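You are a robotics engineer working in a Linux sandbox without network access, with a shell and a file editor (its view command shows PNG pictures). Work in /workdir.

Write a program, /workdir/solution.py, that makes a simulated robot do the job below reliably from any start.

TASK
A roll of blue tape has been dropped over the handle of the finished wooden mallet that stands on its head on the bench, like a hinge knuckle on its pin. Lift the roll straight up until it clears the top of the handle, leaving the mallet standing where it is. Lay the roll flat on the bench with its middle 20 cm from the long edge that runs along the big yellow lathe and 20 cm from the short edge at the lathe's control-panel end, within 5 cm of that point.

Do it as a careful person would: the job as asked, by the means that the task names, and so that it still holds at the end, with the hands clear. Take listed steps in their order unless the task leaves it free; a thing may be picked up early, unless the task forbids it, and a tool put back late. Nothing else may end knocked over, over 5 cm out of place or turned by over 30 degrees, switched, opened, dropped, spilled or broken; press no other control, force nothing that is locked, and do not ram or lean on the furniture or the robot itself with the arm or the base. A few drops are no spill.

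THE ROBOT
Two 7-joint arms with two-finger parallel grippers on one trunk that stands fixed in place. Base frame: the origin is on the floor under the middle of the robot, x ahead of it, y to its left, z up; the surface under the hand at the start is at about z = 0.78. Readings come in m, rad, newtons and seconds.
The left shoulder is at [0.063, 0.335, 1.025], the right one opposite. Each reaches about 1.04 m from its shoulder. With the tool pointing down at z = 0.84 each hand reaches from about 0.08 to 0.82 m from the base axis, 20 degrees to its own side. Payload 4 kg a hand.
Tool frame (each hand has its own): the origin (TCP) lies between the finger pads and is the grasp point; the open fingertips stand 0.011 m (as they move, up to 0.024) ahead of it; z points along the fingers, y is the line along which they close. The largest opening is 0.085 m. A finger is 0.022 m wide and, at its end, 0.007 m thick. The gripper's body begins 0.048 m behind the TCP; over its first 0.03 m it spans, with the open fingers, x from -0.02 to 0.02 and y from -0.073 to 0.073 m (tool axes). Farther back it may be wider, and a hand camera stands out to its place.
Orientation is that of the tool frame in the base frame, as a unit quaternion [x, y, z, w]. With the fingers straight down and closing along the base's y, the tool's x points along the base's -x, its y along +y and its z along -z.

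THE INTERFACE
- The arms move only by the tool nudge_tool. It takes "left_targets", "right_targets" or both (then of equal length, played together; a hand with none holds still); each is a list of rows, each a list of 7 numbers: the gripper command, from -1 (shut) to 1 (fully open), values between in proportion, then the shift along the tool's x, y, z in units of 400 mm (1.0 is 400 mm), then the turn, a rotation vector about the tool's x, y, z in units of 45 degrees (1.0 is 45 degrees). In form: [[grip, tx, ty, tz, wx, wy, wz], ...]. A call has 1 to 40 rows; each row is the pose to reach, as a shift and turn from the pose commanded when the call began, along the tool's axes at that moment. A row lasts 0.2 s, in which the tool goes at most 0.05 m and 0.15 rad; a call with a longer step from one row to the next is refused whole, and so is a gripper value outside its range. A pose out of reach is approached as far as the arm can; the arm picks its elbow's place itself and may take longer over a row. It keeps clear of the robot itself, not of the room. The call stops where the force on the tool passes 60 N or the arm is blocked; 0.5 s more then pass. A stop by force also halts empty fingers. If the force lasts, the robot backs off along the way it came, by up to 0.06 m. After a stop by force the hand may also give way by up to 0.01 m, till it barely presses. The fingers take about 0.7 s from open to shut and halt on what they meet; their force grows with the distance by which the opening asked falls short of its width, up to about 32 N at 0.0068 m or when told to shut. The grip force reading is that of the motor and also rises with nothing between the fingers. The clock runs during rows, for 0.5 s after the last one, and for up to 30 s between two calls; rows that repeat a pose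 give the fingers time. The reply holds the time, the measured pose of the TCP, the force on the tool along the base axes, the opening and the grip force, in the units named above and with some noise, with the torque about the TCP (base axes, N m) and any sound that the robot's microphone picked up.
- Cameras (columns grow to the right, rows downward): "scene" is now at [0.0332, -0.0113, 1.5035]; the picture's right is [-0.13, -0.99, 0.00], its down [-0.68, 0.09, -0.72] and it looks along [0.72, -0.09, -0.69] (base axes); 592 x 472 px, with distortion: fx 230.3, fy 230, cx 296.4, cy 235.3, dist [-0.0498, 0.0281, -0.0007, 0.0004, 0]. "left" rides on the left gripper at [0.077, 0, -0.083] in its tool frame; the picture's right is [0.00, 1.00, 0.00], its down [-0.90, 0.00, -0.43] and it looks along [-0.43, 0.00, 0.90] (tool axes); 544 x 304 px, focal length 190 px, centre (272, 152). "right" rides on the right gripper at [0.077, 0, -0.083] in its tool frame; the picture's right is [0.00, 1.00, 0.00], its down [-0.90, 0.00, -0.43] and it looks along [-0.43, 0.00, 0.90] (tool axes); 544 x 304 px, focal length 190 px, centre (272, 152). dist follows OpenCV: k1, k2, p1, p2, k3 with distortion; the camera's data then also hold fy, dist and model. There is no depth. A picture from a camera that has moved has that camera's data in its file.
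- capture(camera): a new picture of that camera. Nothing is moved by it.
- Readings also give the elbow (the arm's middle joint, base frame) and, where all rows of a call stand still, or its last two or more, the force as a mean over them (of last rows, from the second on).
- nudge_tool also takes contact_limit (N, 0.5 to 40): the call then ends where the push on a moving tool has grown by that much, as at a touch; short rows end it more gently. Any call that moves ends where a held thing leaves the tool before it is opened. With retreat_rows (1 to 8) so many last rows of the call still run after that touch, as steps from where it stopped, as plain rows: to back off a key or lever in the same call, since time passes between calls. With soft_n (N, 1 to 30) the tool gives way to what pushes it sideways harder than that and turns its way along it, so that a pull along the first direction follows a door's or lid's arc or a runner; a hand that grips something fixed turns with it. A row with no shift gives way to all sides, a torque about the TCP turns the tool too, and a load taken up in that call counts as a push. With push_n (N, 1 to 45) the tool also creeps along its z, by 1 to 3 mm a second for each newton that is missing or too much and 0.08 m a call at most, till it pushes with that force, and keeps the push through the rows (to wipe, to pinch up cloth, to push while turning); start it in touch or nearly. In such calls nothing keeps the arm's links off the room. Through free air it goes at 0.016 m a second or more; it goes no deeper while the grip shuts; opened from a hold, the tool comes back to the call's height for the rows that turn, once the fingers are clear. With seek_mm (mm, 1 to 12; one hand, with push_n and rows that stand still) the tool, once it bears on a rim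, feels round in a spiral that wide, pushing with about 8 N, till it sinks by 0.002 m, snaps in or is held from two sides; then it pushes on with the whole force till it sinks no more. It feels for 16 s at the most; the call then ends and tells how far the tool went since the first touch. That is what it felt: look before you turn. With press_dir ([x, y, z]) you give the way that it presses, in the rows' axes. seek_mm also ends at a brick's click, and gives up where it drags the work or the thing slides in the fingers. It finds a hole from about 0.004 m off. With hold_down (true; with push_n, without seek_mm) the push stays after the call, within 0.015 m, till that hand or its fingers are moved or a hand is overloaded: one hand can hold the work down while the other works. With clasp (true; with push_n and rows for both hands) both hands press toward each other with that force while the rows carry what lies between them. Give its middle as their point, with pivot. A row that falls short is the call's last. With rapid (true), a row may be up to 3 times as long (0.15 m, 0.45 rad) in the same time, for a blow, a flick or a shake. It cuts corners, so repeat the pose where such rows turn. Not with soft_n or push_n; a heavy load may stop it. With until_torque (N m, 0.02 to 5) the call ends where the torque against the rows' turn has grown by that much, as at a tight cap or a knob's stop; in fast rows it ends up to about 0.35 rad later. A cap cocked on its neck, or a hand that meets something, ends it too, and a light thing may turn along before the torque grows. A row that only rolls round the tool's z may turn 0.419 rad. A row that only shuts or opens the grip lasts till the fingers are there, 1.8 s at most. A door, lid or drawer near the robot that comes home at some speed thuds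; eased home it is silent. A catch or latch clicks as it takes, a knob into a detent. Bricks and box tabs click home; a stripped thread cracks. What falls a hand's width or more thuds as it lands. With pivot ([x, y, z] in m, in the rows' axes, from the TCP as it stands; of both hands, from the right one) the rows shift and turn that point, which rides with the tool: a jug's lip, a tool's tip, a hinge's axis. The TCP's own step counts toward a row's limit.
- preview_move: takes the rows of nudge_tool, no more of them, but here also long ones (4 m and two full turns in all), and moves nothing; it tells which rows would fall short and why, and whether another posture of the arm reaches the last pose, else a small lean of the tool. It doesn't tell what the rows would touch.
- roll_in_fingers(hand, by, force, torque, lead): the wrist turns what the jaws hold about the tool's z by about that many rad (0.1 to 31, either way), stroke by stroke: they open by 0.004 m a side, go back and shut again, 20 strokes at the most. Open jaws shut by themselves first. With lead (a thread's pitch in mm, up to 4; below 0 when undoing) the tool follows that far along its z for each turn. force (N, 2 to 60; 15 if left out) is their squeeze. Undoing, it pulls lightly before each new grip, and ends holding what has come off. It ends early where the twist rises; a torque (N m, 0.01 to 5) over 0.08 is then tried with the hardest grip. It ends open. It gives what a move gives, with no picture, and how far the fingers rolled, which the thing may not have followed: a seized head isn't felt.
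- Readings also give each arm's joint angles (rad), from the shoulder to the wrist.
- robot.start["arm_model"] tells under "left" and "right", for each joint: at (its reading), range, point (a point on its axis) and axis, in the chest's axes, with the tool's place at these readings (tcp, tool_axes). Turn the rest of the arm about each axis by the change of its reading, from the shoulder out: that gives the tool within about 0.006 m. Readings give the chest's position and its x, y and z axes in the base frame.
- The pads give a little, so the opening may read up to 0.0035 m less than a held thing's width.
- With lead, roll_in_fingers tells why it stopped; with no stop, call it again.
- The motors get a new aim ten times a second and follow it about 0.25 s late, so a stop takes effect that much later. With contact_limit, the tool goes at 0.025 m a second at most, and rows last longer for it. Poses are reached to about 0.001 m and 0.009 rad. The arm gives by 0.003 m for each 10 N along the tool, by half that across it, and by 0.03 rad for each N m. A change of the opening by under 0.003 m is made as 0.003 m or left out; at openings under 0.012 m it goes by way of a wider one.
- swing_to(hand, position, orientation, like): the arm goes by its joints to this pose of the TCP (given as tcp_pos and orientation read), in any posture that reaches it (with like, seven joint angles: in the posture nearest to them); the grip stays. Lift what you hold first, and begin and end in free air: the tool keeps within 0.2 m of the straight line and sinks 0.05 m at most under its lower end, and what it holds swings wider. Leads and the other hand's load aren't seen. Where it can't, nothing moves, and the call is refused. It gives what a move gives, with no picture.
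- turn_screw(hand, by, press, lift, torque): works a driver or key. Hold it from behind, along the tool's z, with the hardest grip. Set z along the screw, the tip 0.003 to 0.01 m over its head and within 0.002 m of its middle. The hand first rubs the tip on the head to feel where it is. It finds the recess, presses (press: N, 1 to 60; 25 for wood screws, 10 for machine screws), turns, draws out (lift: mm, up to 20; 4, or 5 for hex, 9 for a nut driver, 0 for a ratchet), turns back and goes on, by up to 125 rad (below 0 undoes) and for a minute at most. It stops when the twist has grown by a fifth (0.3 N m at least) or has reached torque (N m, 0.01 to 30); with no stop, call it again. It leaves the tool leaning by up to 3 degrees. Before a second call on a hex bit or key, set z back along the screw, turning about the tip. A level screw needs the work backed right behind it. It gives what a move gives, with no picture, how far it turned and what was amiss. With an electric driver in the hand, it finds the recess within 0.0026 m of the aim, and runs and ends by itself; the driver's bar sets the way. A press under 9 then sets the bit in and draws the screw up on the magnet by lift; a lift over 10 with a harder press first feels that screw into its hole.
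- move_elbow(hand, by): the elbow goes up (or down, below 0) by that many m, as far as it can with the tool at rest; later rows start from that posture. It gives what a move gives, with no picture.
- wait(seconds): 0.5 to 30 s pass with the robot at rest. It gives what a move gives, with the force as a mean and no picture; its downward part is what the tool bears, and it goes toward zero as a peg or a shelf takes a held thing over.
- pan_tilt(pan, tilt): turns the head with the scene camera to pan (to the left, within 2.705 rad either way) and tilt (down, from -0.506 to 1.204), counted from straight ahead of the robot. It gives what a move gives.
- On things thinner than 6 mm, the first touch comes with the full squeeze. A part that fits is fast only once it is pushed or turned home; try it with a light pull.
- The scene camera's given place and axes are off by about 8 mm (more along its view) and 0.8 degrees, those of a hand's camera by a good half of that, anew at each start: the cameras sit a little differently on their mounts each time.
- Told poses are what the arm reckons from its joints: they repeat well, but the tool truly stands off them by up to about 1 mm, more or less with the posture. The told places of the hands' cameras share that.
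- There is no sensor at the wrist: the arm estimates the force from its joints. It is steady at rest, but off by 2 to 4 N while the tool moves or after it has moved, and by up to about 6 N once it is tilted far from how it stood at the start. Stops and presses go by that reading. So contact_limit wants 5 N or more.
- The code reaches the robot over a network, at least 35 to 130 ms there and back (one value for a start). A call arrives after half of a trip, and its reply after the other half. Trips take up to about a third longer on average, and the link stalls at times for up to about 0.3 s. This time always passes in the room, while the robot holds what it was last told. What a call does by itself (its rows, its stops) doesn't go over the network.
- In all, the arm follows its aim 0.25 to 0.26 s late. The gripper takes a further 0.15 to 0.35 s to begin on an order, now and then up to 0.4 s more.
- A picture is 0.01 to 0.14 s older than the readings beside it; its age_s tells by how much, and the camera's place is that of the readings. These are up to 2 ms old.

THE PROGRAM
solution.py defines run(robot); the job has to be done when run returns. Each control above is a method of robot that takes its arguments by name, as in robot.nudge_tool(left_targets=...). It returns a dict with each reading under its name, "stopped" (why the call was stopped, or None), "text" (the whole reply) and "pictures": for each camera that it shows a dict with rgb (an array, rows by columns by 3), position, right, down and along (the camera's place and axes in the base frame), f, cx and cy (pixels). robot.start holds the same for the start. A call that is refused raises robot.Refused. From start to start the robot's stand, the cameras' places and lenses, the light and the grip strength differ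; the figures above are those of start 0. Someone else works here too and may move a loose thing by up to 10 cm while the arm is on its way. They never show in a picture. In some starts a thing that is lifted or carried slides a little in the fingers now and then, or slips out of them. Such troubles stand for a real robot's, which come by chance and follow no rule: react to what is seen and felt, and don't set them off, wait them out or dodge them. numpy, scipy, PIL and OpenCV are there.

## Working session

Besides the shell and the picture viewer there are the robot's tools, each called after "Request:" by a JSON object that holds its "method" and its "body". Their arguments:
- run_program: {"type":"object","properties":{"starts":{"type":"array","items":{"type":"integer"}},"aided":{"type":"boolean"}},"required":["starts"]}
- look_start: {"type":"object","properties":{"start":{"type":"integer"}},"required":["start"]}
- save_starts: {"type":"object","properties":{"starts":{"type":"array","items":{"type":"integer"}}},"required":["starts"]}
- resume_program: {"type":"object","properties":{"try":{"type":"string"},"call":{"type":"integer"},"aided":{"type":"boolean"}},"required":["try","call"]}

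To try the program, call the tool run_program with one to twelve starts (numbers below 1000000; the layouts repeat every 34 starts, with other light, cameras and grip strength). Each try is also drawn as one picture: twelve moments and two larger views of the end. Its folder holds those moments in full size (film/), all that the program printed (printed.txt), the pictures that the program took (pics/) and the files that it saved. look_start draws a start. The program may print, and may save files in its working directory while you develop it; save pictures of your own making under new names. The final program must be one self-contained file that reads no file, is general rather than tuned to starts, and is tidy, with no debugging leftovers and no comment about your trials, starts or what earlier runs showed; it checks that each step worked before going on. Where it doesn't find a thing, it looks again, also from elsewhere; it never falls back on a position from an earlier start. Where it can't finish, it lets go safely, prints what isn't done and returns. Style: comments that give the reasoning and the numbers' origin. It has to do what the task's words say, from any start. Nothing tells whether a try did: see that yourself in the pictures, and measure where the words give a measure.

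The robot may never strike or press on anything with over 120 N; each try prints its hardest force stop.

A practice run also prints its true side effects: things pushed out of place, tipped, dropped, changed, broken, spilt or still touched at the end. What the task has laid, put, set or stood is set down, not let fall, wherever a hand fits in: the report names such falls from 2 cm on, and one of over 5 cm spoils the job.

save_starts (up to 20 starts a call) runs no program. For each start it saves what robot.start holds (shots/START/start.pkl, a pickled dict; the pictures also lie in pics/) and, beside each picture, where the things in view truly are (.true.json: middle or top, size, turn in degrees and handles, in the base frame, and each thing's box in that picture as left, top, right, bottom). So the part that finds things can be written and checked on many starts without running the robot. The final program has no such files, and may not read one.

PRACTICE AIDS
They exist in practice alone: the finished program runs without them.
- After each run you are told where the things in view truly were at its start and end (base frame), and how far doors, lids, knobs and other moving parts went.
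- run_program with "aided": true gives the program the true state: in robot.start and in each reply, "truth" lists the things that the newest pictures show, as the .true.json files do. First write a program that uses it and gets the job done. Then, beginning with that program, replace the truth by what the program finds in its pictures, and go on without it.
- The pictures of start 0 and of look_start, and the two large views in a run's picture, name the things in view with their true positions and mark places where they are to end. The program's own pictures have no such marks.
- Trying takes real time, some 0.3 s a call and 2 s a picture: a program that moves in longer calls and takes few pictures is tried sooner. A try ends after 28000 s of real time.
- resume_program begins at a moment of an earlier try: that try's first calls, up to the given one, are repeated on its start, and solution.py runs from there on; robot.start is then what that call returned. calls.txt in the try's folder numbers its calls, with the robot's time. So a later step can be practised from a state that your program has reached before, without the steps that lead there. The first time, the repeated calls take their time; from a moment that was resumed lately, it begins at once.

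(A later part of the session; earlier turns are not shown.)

```bash
cd /workdir; ls; cat build.sh; cat src/a_head.py src/b_vision.py
```

```text
__pycache__
build.sh
clear.py
clear2.py
debug.py
exp1.py
exp2.py
exp3.py
exp4.py
exp_common.py
exp_rec.py
geo.py
hook1.py
lib_motion.py
mounts.pkl
pics
plan.py
runs
shots
show.py
show2.py
solution.py
src
start0
sv.py
t1.py
t2.py
t3.py
t4.py
t5.py
t6.py
t7.py
t8.py
tab.py
tv.py
vis1.py
#!/bin/sh
# build.sh [extra files...]
cd /workdir; cat src/a_*.py src/b_*.py src/c_*.py src/d_*.py src/e_*.py "$@" > solution.py; python -m py_compile solution.py
"""Lift the roll of blue tape off the mallet's handle and lay it flat at its place on the bench.

The roll is wider than the jaws open, so it is taken by its wall, with one finger in the hole.
The program works in rounds: look where the roll is, and unless it lies at its place, take it
there. A roll that has slipped from the fingers is thus simply found and taken again.
Lengths are in metres and in the base frame unless said otherwise.
"""
from collections import namedtuple
from functools import lru_cache
from itertools import islice, product

import cv2
import numpy as np
from scipy.ndimage import map_coordinates
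from scipy.optimize import least_squares, minimize
from scipy.spatial.transform import Rotation

UP = np.array([0.0, 0.0, 1.0])

# From the task: the bench's height, the roll's distance from both edges, and the tolerance.
BENCH_Z = 0.78
FROM_EDGES = 0.20
TOLERANCE = 0.05

# The roll as measured: outer radius, radius of the hole, radius at which the blue tape begins
# on the card core, and height.
ROLL_R, HOLE_R, BLUE_R, ROLL_H = 0.056, 0.038, 0.041, 0.025

# The mallet's outline as measured, (height above the bench, radius): head, shoulder, handle, knob.
MALLET = np.array([(0.0, 0.047), (0.112, 0.042), (0.118, 0.038), (0.123, 0.030), (0.130, 0.021),
                   (0.140, 0.0175), (0.160, 0.016), (0.230, 0.017), (0.260, 0.020), (0.281, 0.020)])
MALLET_TOP = BENCH_Z + MALLET[-1, 0]
# The roll sits on the round shoulder like a ball joint, whose centre lies this far under its middle.
SEAT_DEPTH = 0.0355

# From the robot's description: the widest opening, and a hand camera's place and its axes
# (columns: right, down, along) in the tool frame.
FULL_OPENING = 0.0853
CAMERA_PLACE = np.array([0.077, 0.0, -0.083])
CAMERA_AXES = np.column_stack([(0, 1, 0), (-0.90283, 0, -0.43), (-0.43, 0, 0.90283)])

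# The shoulders' places from the description, and the links' lengths from the arm model.
SHOULDERS = {"left": (0.063, 0.335, 1.025), "right": (0.063, -0.335, 1.025)}
UPPER_ARM, FOREARM, WRIST_TO_TCP = 0.42, 0.315, 0.31

# The roll is carried this high: over the tools that lie on the bench, but not far to fall.
CARRY_HEIGHT = 0.045
# With the fingertips this far before it, the hand's camera has most of the roll in sight.
LOOK_BACK = 0.05
# So many goes leave room for several slips and for a roll that has been moved.
ROUNDS = 16

Pose = namedtuple("Pose", "place axes")      # of a tool; the columns of axes are its x, y and z
Roll = namedtuple("Roll", "middle axis")
Corner = namedtuple("Corner", "point across along")   # across and along: the edges' outward normals


class NotDone(Exception):
    """The job cannot be finished; the message says why."""


def unit(vectors):
    vectors = np.asarray(vectors, float)
    return vectors / (np.linalg.norm(vectors, axis=-1, keepdims=True) + 1e-12)


def turn(rotation_vector):
    return cv2.Rodrigues(np.array(rotation_vector, float))[0]


def turn_onto(a, b):
    """The least rotation that takes the unit vector a to b."""
    return turn(unit(np.cross(a, b)) * angle_between(a, b))


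def angle_between(a, b):
    return np.arccos(np.clip(np.dot(a, b), -1, 1))


def circle(middle, axis, radius, count=36):
    angles = np.linspace(0, 2 * np.pi, count, endpoint=False)
    flat = np.column_stack([np.cos(angles), np.sin(angles), np.zeros(count)])
    return middle + radius * flat @ turn_onto(UP, axis).T


# ------------------------------------------------------------------------------ the hand's shape

def fingertip(opening):
    """How far the fingertips stand ahead of the TCP: they swing on links 57.5 mm long."""
    return np.sqrt(0.0575 ** 2 - (opening / 2 - 0.0057) ** 2) - 0.033


def finger_parts(opening):
    """Pad, finger back and links of both fingers, in the tool frame.

    Each part is an outline in (y, z) with its half width in x, as measured on the gripper.
    """
    y, z = opening / 2, fingertip(opening)
    parts = [([(y, z), (y + 0.0075, z), (y + 0.0075, z - 0.0375), (y, z - 0.0375)], 0.011),
             ([(y + 0.007, z - 0.006), (y + 0.013, z - 0.006), (y + 0.031, z - 0.046),
               (y + 0.031, z - 0.055), (y + 0.003, z - 0.05)], 0.008),
             ([(y + 0.002, z - 0.039), (y + 0.015, z - 0.039), (0.021, -0.082), (0.005, -0.082)], 0.0195),
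             ([(y + 0.031, z - 0.046), (0.069, -0.07), (0.062, -0.08), (y + 0.015, z - 0.05)], 0.0135)]
    return [(np.array(outline) * (side, 1), half) for outline, half in parts for side in (-1, 1)]


def prism(outline, half, steps=1):
    """Points on the edges of a part, with so many steps along each side of its outline."""
    ends = np.roll(outline, -1, axis=0)
    rim = np.vstack([np.linspace(a, b, steps, endpoint=False) for a, b in zip(outline, ends)])
    return np.vstack([np.column_stack([np.full(len(rim), x), rim]) for x in (-half, 0, half)])


# ---------------------------------------------------------------------------------------- seeing

def sample(image, pixels):
    return map_coordinates(image, [pixels[..., 1], pixels[..., 0]], order=1, mode="nearest")


class View:
    """A picture with its camera's geometry. `hidden` marks what the camera's own hand covers."""

    def __init__(self, picture):
        self.rgb = np.ascontiguousarray(picture["rgb"])
        self.eye = np.array(picture["position"], float)
        self.axes = np.column_stack([picture["right"], picture["down"], picture["along"]])
        self.focal = picture["f"]
        # The camera's data count from a pixel's corner, OpenCV from its centre.
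        self.matrix = np.array([[picture["f"], 0, picture["cx"] - 0.5],
                                [0, picture.get("fy", picture["f"]), picture["cy"] - 0.5], [0, 0, 1]])
        self.distortion = np.array(picture.get("dist", np.zeros(5)), float)
        self.hidden = np.zeros(self.rgb.shape[:2], np.uint8)

    def mount(self, tool, camera_place, opening):
        """Tie the view to the hand that carries the camera, and mark that hand's fingers."""
        self.eye, self.axes = tool.place + tool.axes @ camera_place, tool.axes @ CAMERA_AXES
        for outline, half in finger_parts(opening):
            corners = self.project(tool.place + prism(outline, half) @ tool.axes.T)
            cv2.fillConvexPoly(self.hidden, cv2.convexHull(np.round(corners).astype(np.int32)), 1)
        self.hidden = cv2.dilate(self.hidden, np.ones((7, 7), np.uint8))
        return self

    def rays(self, pixels):
        flat = cv2.undistortPoints(np.reshape(pixels, (-1, 1, 2)).astype(float), self.matrix, self.distortion)
        return unit(np.column_stack([flat[:, 0], np.ones(len(flat))]) @ self.axes.T)

    def project(self, points):
        local = (points - self.eye) @ self.axes
        # What lies behind or beside the camera is sent far outside the picture.
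        flat = np.clip(local[..., :2] / np.maximum(local[..., 2:], 1e-3), -9, 9)
        # The lens's tangential terms shift a point by under half a pixel and are left out.
        squared = np.minimum((flat ** 2).sum(-1, keepdims=True), 4)
        flat = flat * (1 + self.distortion[0] * squared + self.distortion[1] * squared ** 2)
        return flat * self.matrix[[0, 1], [0, 1]] + self.matrix[:2, 2]

    def shows(self, pixels, border=3):
        """Which of these pixels lie in the picture and clear of the fingers."""
        size = np.array(self.hidden.shape[::-1])
        inside = np.all((pixels >= border) & (pixels <= size - 1 - border), axis=-1)
        return inside & (sample(self.hidden.astype(np.float32), pixels) < 0.5)


def find_camera_place(views):
    """Where a hand's camera truly sits in the tool frame, from pictures with the fingers wide open.

    The mount may be off by more than the finger's room beside the handle. So the outline of the
    pads, whose place is known, is fitted to the pictures. Taking each pixel's brightest red puts
    the dark pads before the lightest background that any picture had.
    """
    red = np.max([view.rgb[..., 0] for view in views], axis=0).astype(np.float32)
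    red = np.log(cv2.GaussianBlur(red, (0, 0), 0.6) + 40)
    y, z = FULL_OPENING / 2, fingertip(FULL_OPENING)
    # Per pad: the end of its near side (the corner is bevelled), its tip, and its far side.
    edges = [((0.011, y + 0.0055, z - 0.005), (0.011, y + 0.002, z - 0.005), 10),
             ((0.005, y, z), (-0.005, y, z), 10),
             ((-0.011, y, z - 0.007), (-0.011, y, z - 0.03), 16)]
    points, ahead = [], []
    for (start, end, count), side in product(edges, (-1, 1)):
        line = np.linspace(start, end, count) * (1, side, 1)
        points.append(line)
        ahead.append(line + side * (line[1] - line[0]))
    points, ahead = np.vstack(points), np.vstack(ahead)

    def pixels(of, eyes):
        local = (of - eyes[..., None, :]) @ CAMERA_AXES
        return local[..., :2] / local[..., 2:] * views[0].focal + views[0].matrix[:2, 2]

    outward = unit(pixels(ahead, CAMERA_PLACE) - pixels(points, CAMERA_PLACE))[:, ::-1] * (-1, 1)

    def contrast(shifts_mm, span):
        on = pixels(points, CAMERA_PLACE + shifts_mm @ CAMERA_AXES.T / 1000)
        return (sample(red, on + span * outward) - sample(red, on - span * outward)).mean(-1)

    # The search spans three times the mount's stated error, and more along the view.
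    shifts = np.mgrid[-14:15, -14:15, -24:25:2].reshape(3, -1).T
    start = shifts[np.argmax(contrast(shifts, 1.5))]
    fit = minimize(lambda shift: -contrast(shift, 1.0), start, method="Nelder-Mead",
                   options={"initial_simplex": start + np.vstack([np.zeros(3), np.eye(3)]), "xatol": 0.02})
    return CAMERA_PLACE + CAMERA_AXES @ fit.x / 1000, -fit.fun


def blue_mask(rgb):
    """Blue tape, lit or in shade. The margins keep out grey things under a bluish light."""
    red, green, blue = cv2.split(cv2.GaussianBlur(rgb, (0, 0), 0.7).astype(np.float32))
    return ((blue - red > 0.17 * (blue + red + 25)) & (blue > 1.12 * green + 3)).astype(np.uint8)


def blue_outline(view, mask):
    """Points on the edge of a blue patch, to a fraction of a pixel, and their outward normals."""
    contours, _ = cv2.findContours(mask, cv2.RETR_LIST, cv2.CHAIN_APPROX_NONE)
    pixels = np.vstack(contours)[:, 0].astype(float)
    pixels = pixels[view.shows(pixels)]
    pixels = pixels[::1 + len(pixels) // 250]
    down, right = np.gradient(cv2.GaussianBlur(mask.astype(np.float32), (0, 0), 1.5))
    normals = -unit(np.column_stack([sample(right, pixels), sample(down, pixels)]))
    # The edge lies where blue minus red has fallen halfway from its inner to its outer value.
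    steps = np.arange(-2.5, 3.6, 0.25)
    blueness = view.rgb[..., 2].astype(np.float32) - view.rgb[..., 0]
    profiles = sample(blueness, pixels[:, None] + steps[:, None] * normals[:, None])
    inner, outer = profiles[:, :3].mean(1, keepdims=True), profiles[:, -3:].mean(1, keepdims=True)
    share = np.clip(0.5 + 3 * ((profiles - outer) / np.maximum(inner - outer, 1) - 0.5), 0, 1)
    return pixels + (steps[0] + 0.25 * (share.sum(1, keepdims=True) - 0.5)) * normals, normals


def outline_misfit(view, rays, rays_outside, roll):
    """By how many pixels each edge point misses the roll's outer outline or the blue's inner rim."""
    eye = view.eye - roll.middle
    axis = roll.axis * np.sign(eye @ roll.axis)
    height = eye @ axis

    def beyond_blue(directions):
        descent = directions @ axis
        drift = (directions - np.outer(descent, axis)) / np.maximum(-descent, 0.01)[:, None]
        on_face = eye - height * axis + drift * (height - ROLL_H / 2)
        depth = np.clip(-(on_face * drift).sum(1) / ((drift ** 2).sum(1) + 1e-12), 0, ROLL_H)
        nearest = on_face + depth[:, None] * drift
        return np.array([np.linalg.norm(nearest, axis=1) - ROLL_R, BLUE_R - np.linalg.norm(on_face, axis=1)])

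    here = beyond_blue(rays)
    per_pixel = beyond_blue(rays_outside) - here
    misfit = here / np.maximum(per_pixel, 0.4 * np.linalg.norm(eye) / view.focal)
    misfit[per_pixel <= 0] = 30     # an edge that faces the wrong way is not that outline
    return np.where(abs(misfit[0]) < abs(misfit[1]), misfit[0], misfit[1])


def fit_roll(view, mask, guess=None):
    """The roll that best explains a blue patch, and how well it does (0 to 1)."""
    pixels, normals = blue_outline(view, mask)
    if len(pixels) < 25:
        return None, 0.0
    rays, rays_outside = view.rays(pixels), view.rays(pixels + normals)

    def refine(start, scales):
        across = turn_onto(UP, start.axis)[:, :2]

        def moved(change):
            return Roll(start.middle + change[:3], unit(start.axis + across @ change[3:]))

        change = np.zeros(5)
        for scale in scales:    # edges further off than this, as along the handle, hardly count
            change = least_squares(lambda c: outline_misfit(view, rays, rays_outside, moved(c)), change,
                                   loss="arctan", f_scale=scale, x_scale=[0.01] * 3 + [0.2] * 2,
                                   ftol=1e-4, max_nfev=20).x
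        roll = moved(change)
        explained = np.mean(np.exp(-outline_misfit(view, rays, rays_outside, roll) ** 2 / 2))
        return roll, explained

    # The patch's apparent size gives the distance. The first guess is flat, further ones lean.
    sight = unit(rays.max(0) + rays.min(0))
    spread = np.arccos(np.clip(rays @ sight, -1, 1)).max()
    middle = view.eye + sight * ROLL_R / np.sin(spread)
    leaning = list(circle(0.87 * UP, UP, 0.5, 4)) + list(circle(0.3 * UP, UP, 0.95, 6))
    starts = ([guess] if guess else []) + [Roll(middle, unit(axis)) for axis in [UP] + leaning]
    best, quality = None, 0.0
    for start in starts:
        roll, explained = refine(start, (6, 2, 0.8))
        if explained > quality + 0.03:
            best, quality = roll, explained
        if quality > 0.8:
            break
    if best is None:
        return None, 0.0
    # The face turned to the camera has to be blue, too, wherever the fingers leave it in sight.
    toward = best.axis * np.sign((view.eye - best.middle) @ best.axis)
    face = view.project(circle(best.middle + toward * ROLL_H / 2, toward, (ROLL_R + BLUE_R) / 2))
    face = face[view.shows(face)]
    if len(face) < 12 or sample(mask.astype(np.float32), face).mean() < 0.5:
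        return None, 0.0
    return Roll(best.middle, best.axis * np.sign(best.axis[2])), quality


def find_roll(view, guess=None):
    """The roll in this view, or None. Other blue things fail by their shape or their height."""
    mask = blue_mask(view.rgb)
    mask[cv2.erode(view.hidden, np.ones((7, 7), np.uint8)) > 0] = 0
    count, labels, stats, centres = cv2.connectedComponentsWithStats(mask)
    areas, spans = stats[:, cv2.CC_STAT_AREA], stats[:, 2:4].max(1)
    left = [i for i in np.argsort(-areas) if i > 0 and areas[i] >= 12][:8]
    while left:
        # The handle and the fingers cut the ring into pieces: take the largest with its neighbours.
        pieces = [i for i in left if np.linalg.norm(centres[i] - centres[left[0]]) < 1.3 * spans[left[0]]]
        left = [i for i in left if i not in pieces]
        roll, quality = fit_roll(view, np.isin(labels, pieces).astype(np.uint8), guess)
        if quality > 0.55 and BENCH_Z - 0.08 < roll.middle[2] < MALLET_TOP + 0.2:
            find_roll.quality = quality
            return roll
    return None
```

```bash
cd /workdir; cat src/c_corner.py src/d_plan.py
```

```text
def find_corner(view, on_bench):
    """The bench's corner by the lathe's control panel, or None. on_bench is any point of the top.

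    The lathe stands along the side of the bench that is opposite the robot, with its control panel
    at the robot's left. So this is the corner where an edge facing ahead meets one facing left.
    The picture is redrawn as a plan of the bench's top, and both edges are fitted at once.
    """
    cell = 0.004
    plan = np.mgrid[-0.4:0.8:cell, -0.6:0.6:cell].transpose(1, 2, 0)
    pixels = view.project(np.dstack([plan + on_bench[:2], np.full(plan.shape[:2], BENCH_Z)]))
    seen = view.shows(pixels)
    nearby = seen & (np.linalg.norm(plan, axis=-1) < 0.2)
    if nearby.sum() < 500:
        return None
    # Wood is much redder than the floor and the lathe's bed. Both tests are relative to the wood
    # in this picture, for the sake of colour casts: one holds in glare, the other in shade.
    red, _, blue = cv2.split(cv2.remap(cv2.GaussianBlur(view.rgb, (0, 0), 0.8), pixels.astype(np.float32),
                                       None, cv2.INTER_LINEAR).astype(np.float32))
    excess, ratio = red - blue, np.log((red + 10) / (blue + 10))
    wood = seen & ((excess > 0.65 * np.median(excess[nearby]))
                   | ((ratio > np.median(ratio[nearby]) - 0.25) & (red > 0.4 * np.median(red[nearby]))))
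    wood = cv2.morphologyEx(wood.astype(np.uint8), cv2.MORPH_OPEN, np.ones((3, 3), np.uint8))
    _, labels = cv2.connectedComponents(wood, connectivity=4)
    top = (labels > 0) & np.isin(labels, labels[nearby])
    # An edge is where the top ends in plain sight, not at the picture's border or behind a finger.
    slope = np.dstack(np.gradient(cv2.GaussianBlur(top.astype(np.float32), (0, 0), 2)))
    edge = top & (cv2.erode(top.astype(np.uint8), np.ones((3, 3), np.uint8)) == 0)
    edge &= cv2.erode(seen.astype(np.uint8), np.ones((7, 7), np.uint8)) > 0
    points, outward = plan[edge], -unit(slope[edge])
    places = np.arange(0.0, 0.8, cell / 2)

    def best_line(normal):
        """The length of the longest edge with this normal, and its place."""
        offsets = np.sort(points[outward @ normal > 0.85] @ normal)
        lengths = cell * (np.searchsorted(offsets, places + cell) - np.searchsorted(offsets, places - cell))
        # A tool or a shadow on the bench makes an edge as well, but has wood just beyond it.
        body = np.sort(plan[::2, ::2][top[::2, ::2]] @ normal)
        beyond = np.searchsorted(body, places + 0.06) - np.searchsorted(body, places + 0.015)
        lengths = lengths - (2 * cell) ** 2 * beyond / 0.045
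        return lengths.max(), places[np.argmax(lengths)]

    fits = []
    for angle in np.radians(np.arange(-25, 25.1, 0.5)):
        across, along = np.array([np.cos(angle), np.sin(angle)]), np.array([-np.sin(angle), np.cos(angle)])
        (far_length, far), (end_length, end) = best_line(across), best_line(along)
        fits.append((far_length + end_length, min(far_length, end_length), far * across + end * along, across, along))
    _, shorter, point, across, along = max(fits, key=lambda fit: fit[0])
    if shorter < 0.12:
        return None
    find_corner.dbg = (top, shorter)
    return Corner(np.append(point + on_bench[:2], BENCH_Z), np.append(across, 0), np.append(along, 0))


# -------------------------------------------------------------------------------------- planning

def mallet_distances():
    """Distance to the mallet in mm, tabled by height above the bench and radius, both in mm."""
    outside = np.ones((700, 400), np.uint8)
    outline = np.vstack([MALLET[:, ::-1], (0, MALLET[-1, 0]), (0, 0)])
    cv2.fillPoly(outside, [np.round(outline * 1000).astype(np.int32)], 0)
    return cv2.distanceTransform(outside, cv2.DIST_L2, cv2.DIST_MASK_PRECISE)


MALLET_DISTANCES = mallet_distances()


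def roll_points(roll):
    """Points on the roll's four rims."""
    return np.vstack([circle(roll.middle + roll.axis * rise, roll.axis, radius, 24)
                      for rise in (-ROLL_H / 2, ROLL_H / 2) for radius in (HOLE_R, ROLL_R)])


def gaps_to_roll(points, roll):
    height = (points - roll.middle) @ roll.axis
    radius = np.linalg.norm(points - roll.middle - np.outer(height, roll.axis), axis=1)
    beyond = np.array([abs(radius - (ROLL_R + HOLE_R) / 2) - (ROLL_R - HOLE_R) / 2, abs(height) - ROLL_H / 2])
    return np.linalg.norm(np.maximum(beyond, 0), axis=0) + np.minimum(beyond.max(0), 0)


def in_tool_frame(roll, tool):
    return Roll((roll.middle - tool.place) @ tool.axes, roll.axis @ tool.axes)


def in_base_frame(held, tool):
    return Roll(tool.place + tool.axes @ held.middle, tool.axes @ held.axis)


def shifted(tool, by):
    return Pose(tool.place + by, tool.axes)


@lru_cache(maxsize=None)
def hand_shape(opening):
    """The hand as balls in the tool frame, rows of x, y, z and radius: fingers, body and cameras."""
    fingers = np.vstack([prism(outline, half, 4) for outline, half in finger_parts(opening)])
    body = [(0, 0, z, 0.048) for z in np.linspace(-0.1, -WRIST_TO_TCP, 8)]
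    cameras = [(0.08, 0, -0.095, 0.028)] + [(0.055, y, -0.15, 0.03) for y in (-0.03, 0, 0.03)]
    return np.vstack([np.column_stack([fingers, np.zeros(len(fingers))]), body, cameras])


class Reach:
    """What one arm can do, reckoned with its elbow up."""

    def __init__(self, shoulder):
        self.shoulder = np.array(shoulder)

    def wrist(self, tool):
        return tool.place - WRIST_TO_TCP * tool.axes[:, 2]

    def span(self, tool):
        return np.linalg.norm(self.wrist(tool) - self.shoulder)

    def elbow(self, tool):
        way, span = unit(self.wrist(tool) - self.shoulder), self.span(tool)
        along = min((span ** 2 + UPPER_ARM ** 2 - FOREARM ** 2) / (2 * span), UPPER_ARM)
        return self.shoulder + along * way + np.sqrt(UPPER_ARM ** 2 - along ** 2) * unit(UP - way * way[2])

    def bearing_and_twist(self, tool):
        """The arm's compass bearing, and the hand's turn from having its camera on the far side."""
        way = self.wrist(tool) - self.shoulder
        bearing = np.arctan2(way[1], way[0])
        camera = turn_onto(tool.axes[:, 2], -UP) @ tool.axes[:, 0]
        return bearing, (np.arctan2(camera[1], camera[0]) - bearing + np.pi) % (2 * np.pi) - np.pi

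    def reaches(self, tool):
        """A little inside the arm's limits: 0.735 m stretched, wrist bend 2.04 and twist 3.05 rad."""
        bend = angle_between(unit(self.wrist(tool) - self.elbow(tool)), tool.axes[:, 2])
        return 0.3 < self.span(tool) < 0.72 and bend < 1.98 and abs(self.bearing_and_twist(tool)[1]) < 2.85

    def line(self, start, end, step=0.04):
        """Poses for the rows from start to end. The hand twists the way that misses its end stop."""
        headings = [sum(self.bearing_and_twist(tool)) for tool in (start, end)]
        swing = angle_between(start.axes[:, 2], end.axes[:, 2]) + abs(headings[1] - headings[0])
        # 0.04 m and 0.12 rad a row are a fifth under what a row may do.
        count = int(np.ceil(max(np.linalg.norm(end.place - start.place) / step, swing / 0.12, 1)))
        poses = []
        for share in np.arange(1, count + 1) / count:
            heading = headings[0] + share * (headings[1] - headings[0])
            cos, sin = np.cos(heading), np.sin(heading)
            pointing = unit(start.axes[:, 2] + share * (end.axes[:, 2] - start.axes[:, 2]))
            axes = turn_onto(-UP, pointing) @ np.array([[cos, sin, 0], [sin, -cos, 0], [0, 0, -1]])
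            poses.append(Pose(start.place + share * (end.place - start.place), axes))
        return poses


class Room:
    """What the arms have to keep clear of: the bench, the lathe, the mallet and a loose roll."""

    def __init__(self, corner, mallet):
        self.corner, self.mallet = corner, mallet

    def gaps(self, points):
        height = points[:, 2] - BENCH_Z
        radius = np.linalg.norm(points[:, :2] - self.mallet[:2], axis=1)
        to_mallet = sample(MALLET_DISTANCES, np.column_stack([radius, height]) * 1000) / 1000
        # The lathe begins right behind the bench's edge and stands up to 0.45 m above it.
        to_lathe = np.maximum((self.corner.point - points) @ self.corner.across, height - 0.45)
        return np.minimum(height, np.minimum(to_mallet, to_lathe))

    def clearance(self, reach, tool, opening, held=None, loose=None):
        """The least gap round the hand, the forearm and what the hand holds."""
        shape = hand_shape(round(opening, 3))
        balls = [np.column_stack([tool.place + shape[:, :3] @ tool.axes.T, shape[:, 3]]),
                 np.column_stack([np.linspace(reach.wrist(tool), reach.elbow(tool), 8), np.full(8, 0.055)])]
        if held:
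            balls.append(np.pad(roll_points(in_base_frame(held, tool)), ((0, 0), (0, 1))))
        balls = np.vstack(balls)
        gaps = self.gaps(balls[:, :3])
        if loose:
            gaps = np.minimum(gaps, gaps_to_roll(balls[:, :3], loose))
        # The arm and the hand's body are known less exactly than the fingers: 0.01 m more for them.
        return (gaps - np.where(balls[:, 3] > 0, balls[:, 3] + 0.01, 0)).min()

    def route(self, reach, start, end, opening, held=None, loose=None):
        """The shortest way found that keeps 0.02 m clear (or as clear as its ends are), or None."""
        def clearance(tool):
            return self.clearance(reach, tool, opening, held, loose)

        needed = min(0.02, clearance(start) - 0.002, clearance(end) - 0.002)
        way = end.place - start.place
        aside = unit(np.cross(UP, way))
        over = max(start.place[2], end.place[2], MALLET_TOP + 0.09)
        detours = [[]]
        for share, off, height, axes in product((0, 0.3, 0.5, 0.7, 1), np.arange(-0.24, 0.25, 0.06),
                                                {start.place[2], end.place[2], over}, (start.axes, end.axes)):
            detours.append([Pose(np.append((start.place + share * way + off * aside)[:2], height), axes)])
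        for back in (0, 0.15, 0.3):     # up, across and down, nearer to the shoulder if need be
            detours.append([Pose(np.append((tool.place + back * (reach.shoulder - tool.place))[:2], over),
                                 tool.axes) for tool in (start, end)])

        def length(vias):
            places = np.array([tool.place for tool in [start] + vias + [end]])
            return np.linalg.norm(np.diff(places, axis=0), axis=1).sum()

        for vias in sorted(detours, key=length):
            if all(reach.reaches(tool) and clearance(tool) >= needed for tool in vias):
                stops = [start] + vias + [end]
                poses = [tool for a, b in zip(stops, stops[1:]) for tool in reach.line(a, b)]
                if all(clearance(tool) >= needed and reach.reaches(tool) for tool in poses):
                    return poses
        return None


def is_on_mallet(roll):
    """On the shoulder the roll's middle is 0.13 m above the bench; on its rim only 0.056 m."""
    return roll.middle[2] > BENCH_Z + 0.09


def seat(roll):
    """Where the mallet stands that this roll sits on."""
    return roll.middle - SEAT_DEPTH * roll.axis


class WallGrip:
    """A grip on the roll's wall.

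    side: from the roll's middle toward the gripped spot. tip: how far the hand leans away from the
    roll's axis, which keeps the knuckles off the handle; the roll tips as much when the jaws shut.
    lean: how far it leans along the wall, which lengthens the arm's reach with the roll level.
    depth: how far the inner pad goes into the hole. flipped: which of the fingers is the inner one.
    """

    def __init__(self, roll, side, tip, lean, depth, flipped, creeping=False):
        self.choice, self.depth = (side, tip, lean, depth, flipped), depth
        side = unit(side - roll.axis * (side @ roll.axis))
        tangent = np.cross(side, roll.axis) * (1 if lean >= 0 else -1)
        lean = abs(lean)
        outward = side * np.cos(tip) - roll.axis * np.sin(tip)
        self.inward = -side * np.sin(tip) - roll.axis * np.cos(tip)     # the way in
        pointing = self.inward * np.cos(lean) + tangent * np.sin(lean)
        upper = tangent * np.cos(lean) - self.inward * np.sin(lean)
        # The jaws' play on either side of the wall. Beside the handle there is little room for it,
        # while a roll that is on the move needs what it covers in a second.
        self.play = 0.002 if is_on_mallet(roll) else 0.018 if creeping else 0.007
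        # A flat pad 0.022 m wide stands 0.002 m off the hollow wall.
        self.snug = (ROLL_R - HOLE_R + 0.002) / np.cos(tip) + depth * np.tan(tip)
        self.opening = self.snug + self.play + max(self.play, 0.005)
        # As the roll tips, its lower rim swings inward; giving way by this spares the mallet the push.
        self.give = outward * ROLL_H / 2 * np.sin(tip)
        mouth = (roll.middle + roll.axis * ROLL_H / 2 + side * (HOLE_R - 0.002)
                 + outward * (self.opening / 2 - self.play))
        # The deepest corner of the pad is set so that the pad's part in the hole is centred.
        off_centre = (depth * np.tan(lean) - min(depth / np.tan(lean + 1e-6), 0.022 / np.cos(lean))) / 2
        deepest = mouth + depth * self.inward + off_centre * tangent
        x_axis = -upper if flipped else upper
        self.tool = Pose(deepest + 0.011 * upper - fingertip(self.opening) * pointing,
                         np.column_stack([x_axis, np.cross(pointing, x_axis), pointing]))
        self.held = in_tool_frame(Roll(mouth - outward * (ROLL_R + HOLE_R) / 2 + self.inward * ROLL_H / 2,
                                       -self.inward), self.tool)

    def before(self, distance):
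        """The pose on the way in at which the fingertip is still this far from the roll."""
        return shifted(self.tool, -(self.depth + distance) * self.inward)

    def is_feasible(self, room, reach, gap):
        return all(room.clearance(reach, tool, self.opening) > gap and reach.reaches(tool)
                   for tool in (self.tool, self.before(0), self.before(LOOK_BACK)))


def lifting_line(room, tool, held):
    """Where to begin and end the lift, so that roll and inner finger pass evenly round the handle."""
    shape = hand_shape(0.02)
    points = np.vstack([roll_points(in_base_frame(held, tool)),
                        tool.place + shape[shape[:, 3] == 0, :3] @ tool.axes.T])
    shifts = np.mgrid[-0.02:0.021:0.002, -0.02:0.021:0.002].reshape(2, -1).T
    room_left = np.linalg.norm(points[:, :2] + shifts[:, None] - room.mallet[:2], axis=-1).min(1)
    shift = shifts[np.argmax(room_left - 0.2 * np.linalg.norm(shifts, axis=1))]
    # At the end the lowest point is 0.03 m over the handle's top.
    return (shifted(tool, np.append(shift, 0.02)),
            shifted(tool, np.append(shift, MALLET_TOP + 0.03 - points[:, 2].min())))


def layings(room, reach, tool, held, spot):
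    """Tool poses that lay the held roll at the spot, best first: level, and with the least turning."""
    roll = in_base_frame(held, tool)
    level = turn_onto(roll.axis * np.sign(roll.axis[2]), UP) @ tool.axes
    options = []
    # At the end of the arm's reach the roll may touch down with its far side a little raised.
    for raised, spin in product(np.radians([0, 4, 8]), np.radians(np.arange(-180, 180, 10))):
        axes = turn(spin * UP) @ level
        axes = turn(raised * unit(np.cross(axes @ held.middle, UP))) @ axes
        middle = np.append(spot[:2], BENCH_Z + ROLL_H / 2 * np.cos(raised) + ROLL_R * np.sin(raised))
        pose = Pose(middle - axes @ held.middle, axes)
        stretch = max(reach.span(pose) - 0.68, 0)
        options.append((15 * raised + abs(spin) + 15 * stretch, pose))
    for _, pose in sorted(options, key=lambda option: option[0]):
        above = shifted(pose, CARRY_HEIGHT * UP)
        if reach.reaches(pose) and reach.reaches(above) and room.clearance(reach, above, 0.04, held) > 0.025:
            yield pose


def wall_grips(room, reach, roll, goal):
    """The grips that this arm can take on the roll without touching anything, best first."""
    # Depth counts most, for it keeps a roll that slides a little; then, that the jaws sit square.
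    kinds = sorted(product((0.022, 0.018, 0.015, 0.012), np.radians([0, 8, 16, 22, 33])),
                   key=lambda kind: 0.02 * kind[1] - kind[0])
    for depth, tip in kinds:
        options = []
        for side, lean, flipped in product(circle(np.zeros(3), roll.axis, 1, 18), np.radians([-20, 20]),
                                           (False, True)):
            grip = WallGrip(roll, side, tip, lean, depth, flipped)
            slant, twist = angle_between(grip.tool.axes[:, 2], -UP), reach.bearing_and_twist(grip.tool)[1]
            # A hand that leans toward the shoulder needs the least turning to reach the goal.
            toward = unit((reach.shoulder - goal)[:2]) @ unit((reach.wrist(grip.tool) - roll.middle)[:2])
            if slant < 1.1 and abs(twist) < 2.4:
                options.append((2 * max(slant - 0.55, 0) + 0.15 * abs(twist) - 0.4 * toward, grip))
        for _, grip in sorted(options, key=lambda option: option[0]):
            if grip.is_feasible(room, reach, 0.0015):
                if not is_on_mallet(roll) or reach.reaches(lifting_line(room, grip.tool, grip.held)[1]):
                    yield grip


def vantages(reach, target):
    """Tool poses from which the hand's camera looks down at the target, the steepest first."""
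    ahead = unit((target - reach.shoulder) * (1, 1, 0))
    for back, height in product(np.arange(0.05, 0.6, 0.05), (0.46, 0.42)):
        eye = np.append((target - back * ahead)[:2], BENCH_Z + height)
        along, right = unit(target - eye), np.cross(ahead, UP)
        axes = np.column_stack([right, np.cross(along, right), along]) @ CAMERA_AXES.T
        tool = Pose(eye - axes @ CAMERA_PLACE, axes)
        if reach.reaches(tool):
            yield tool
```

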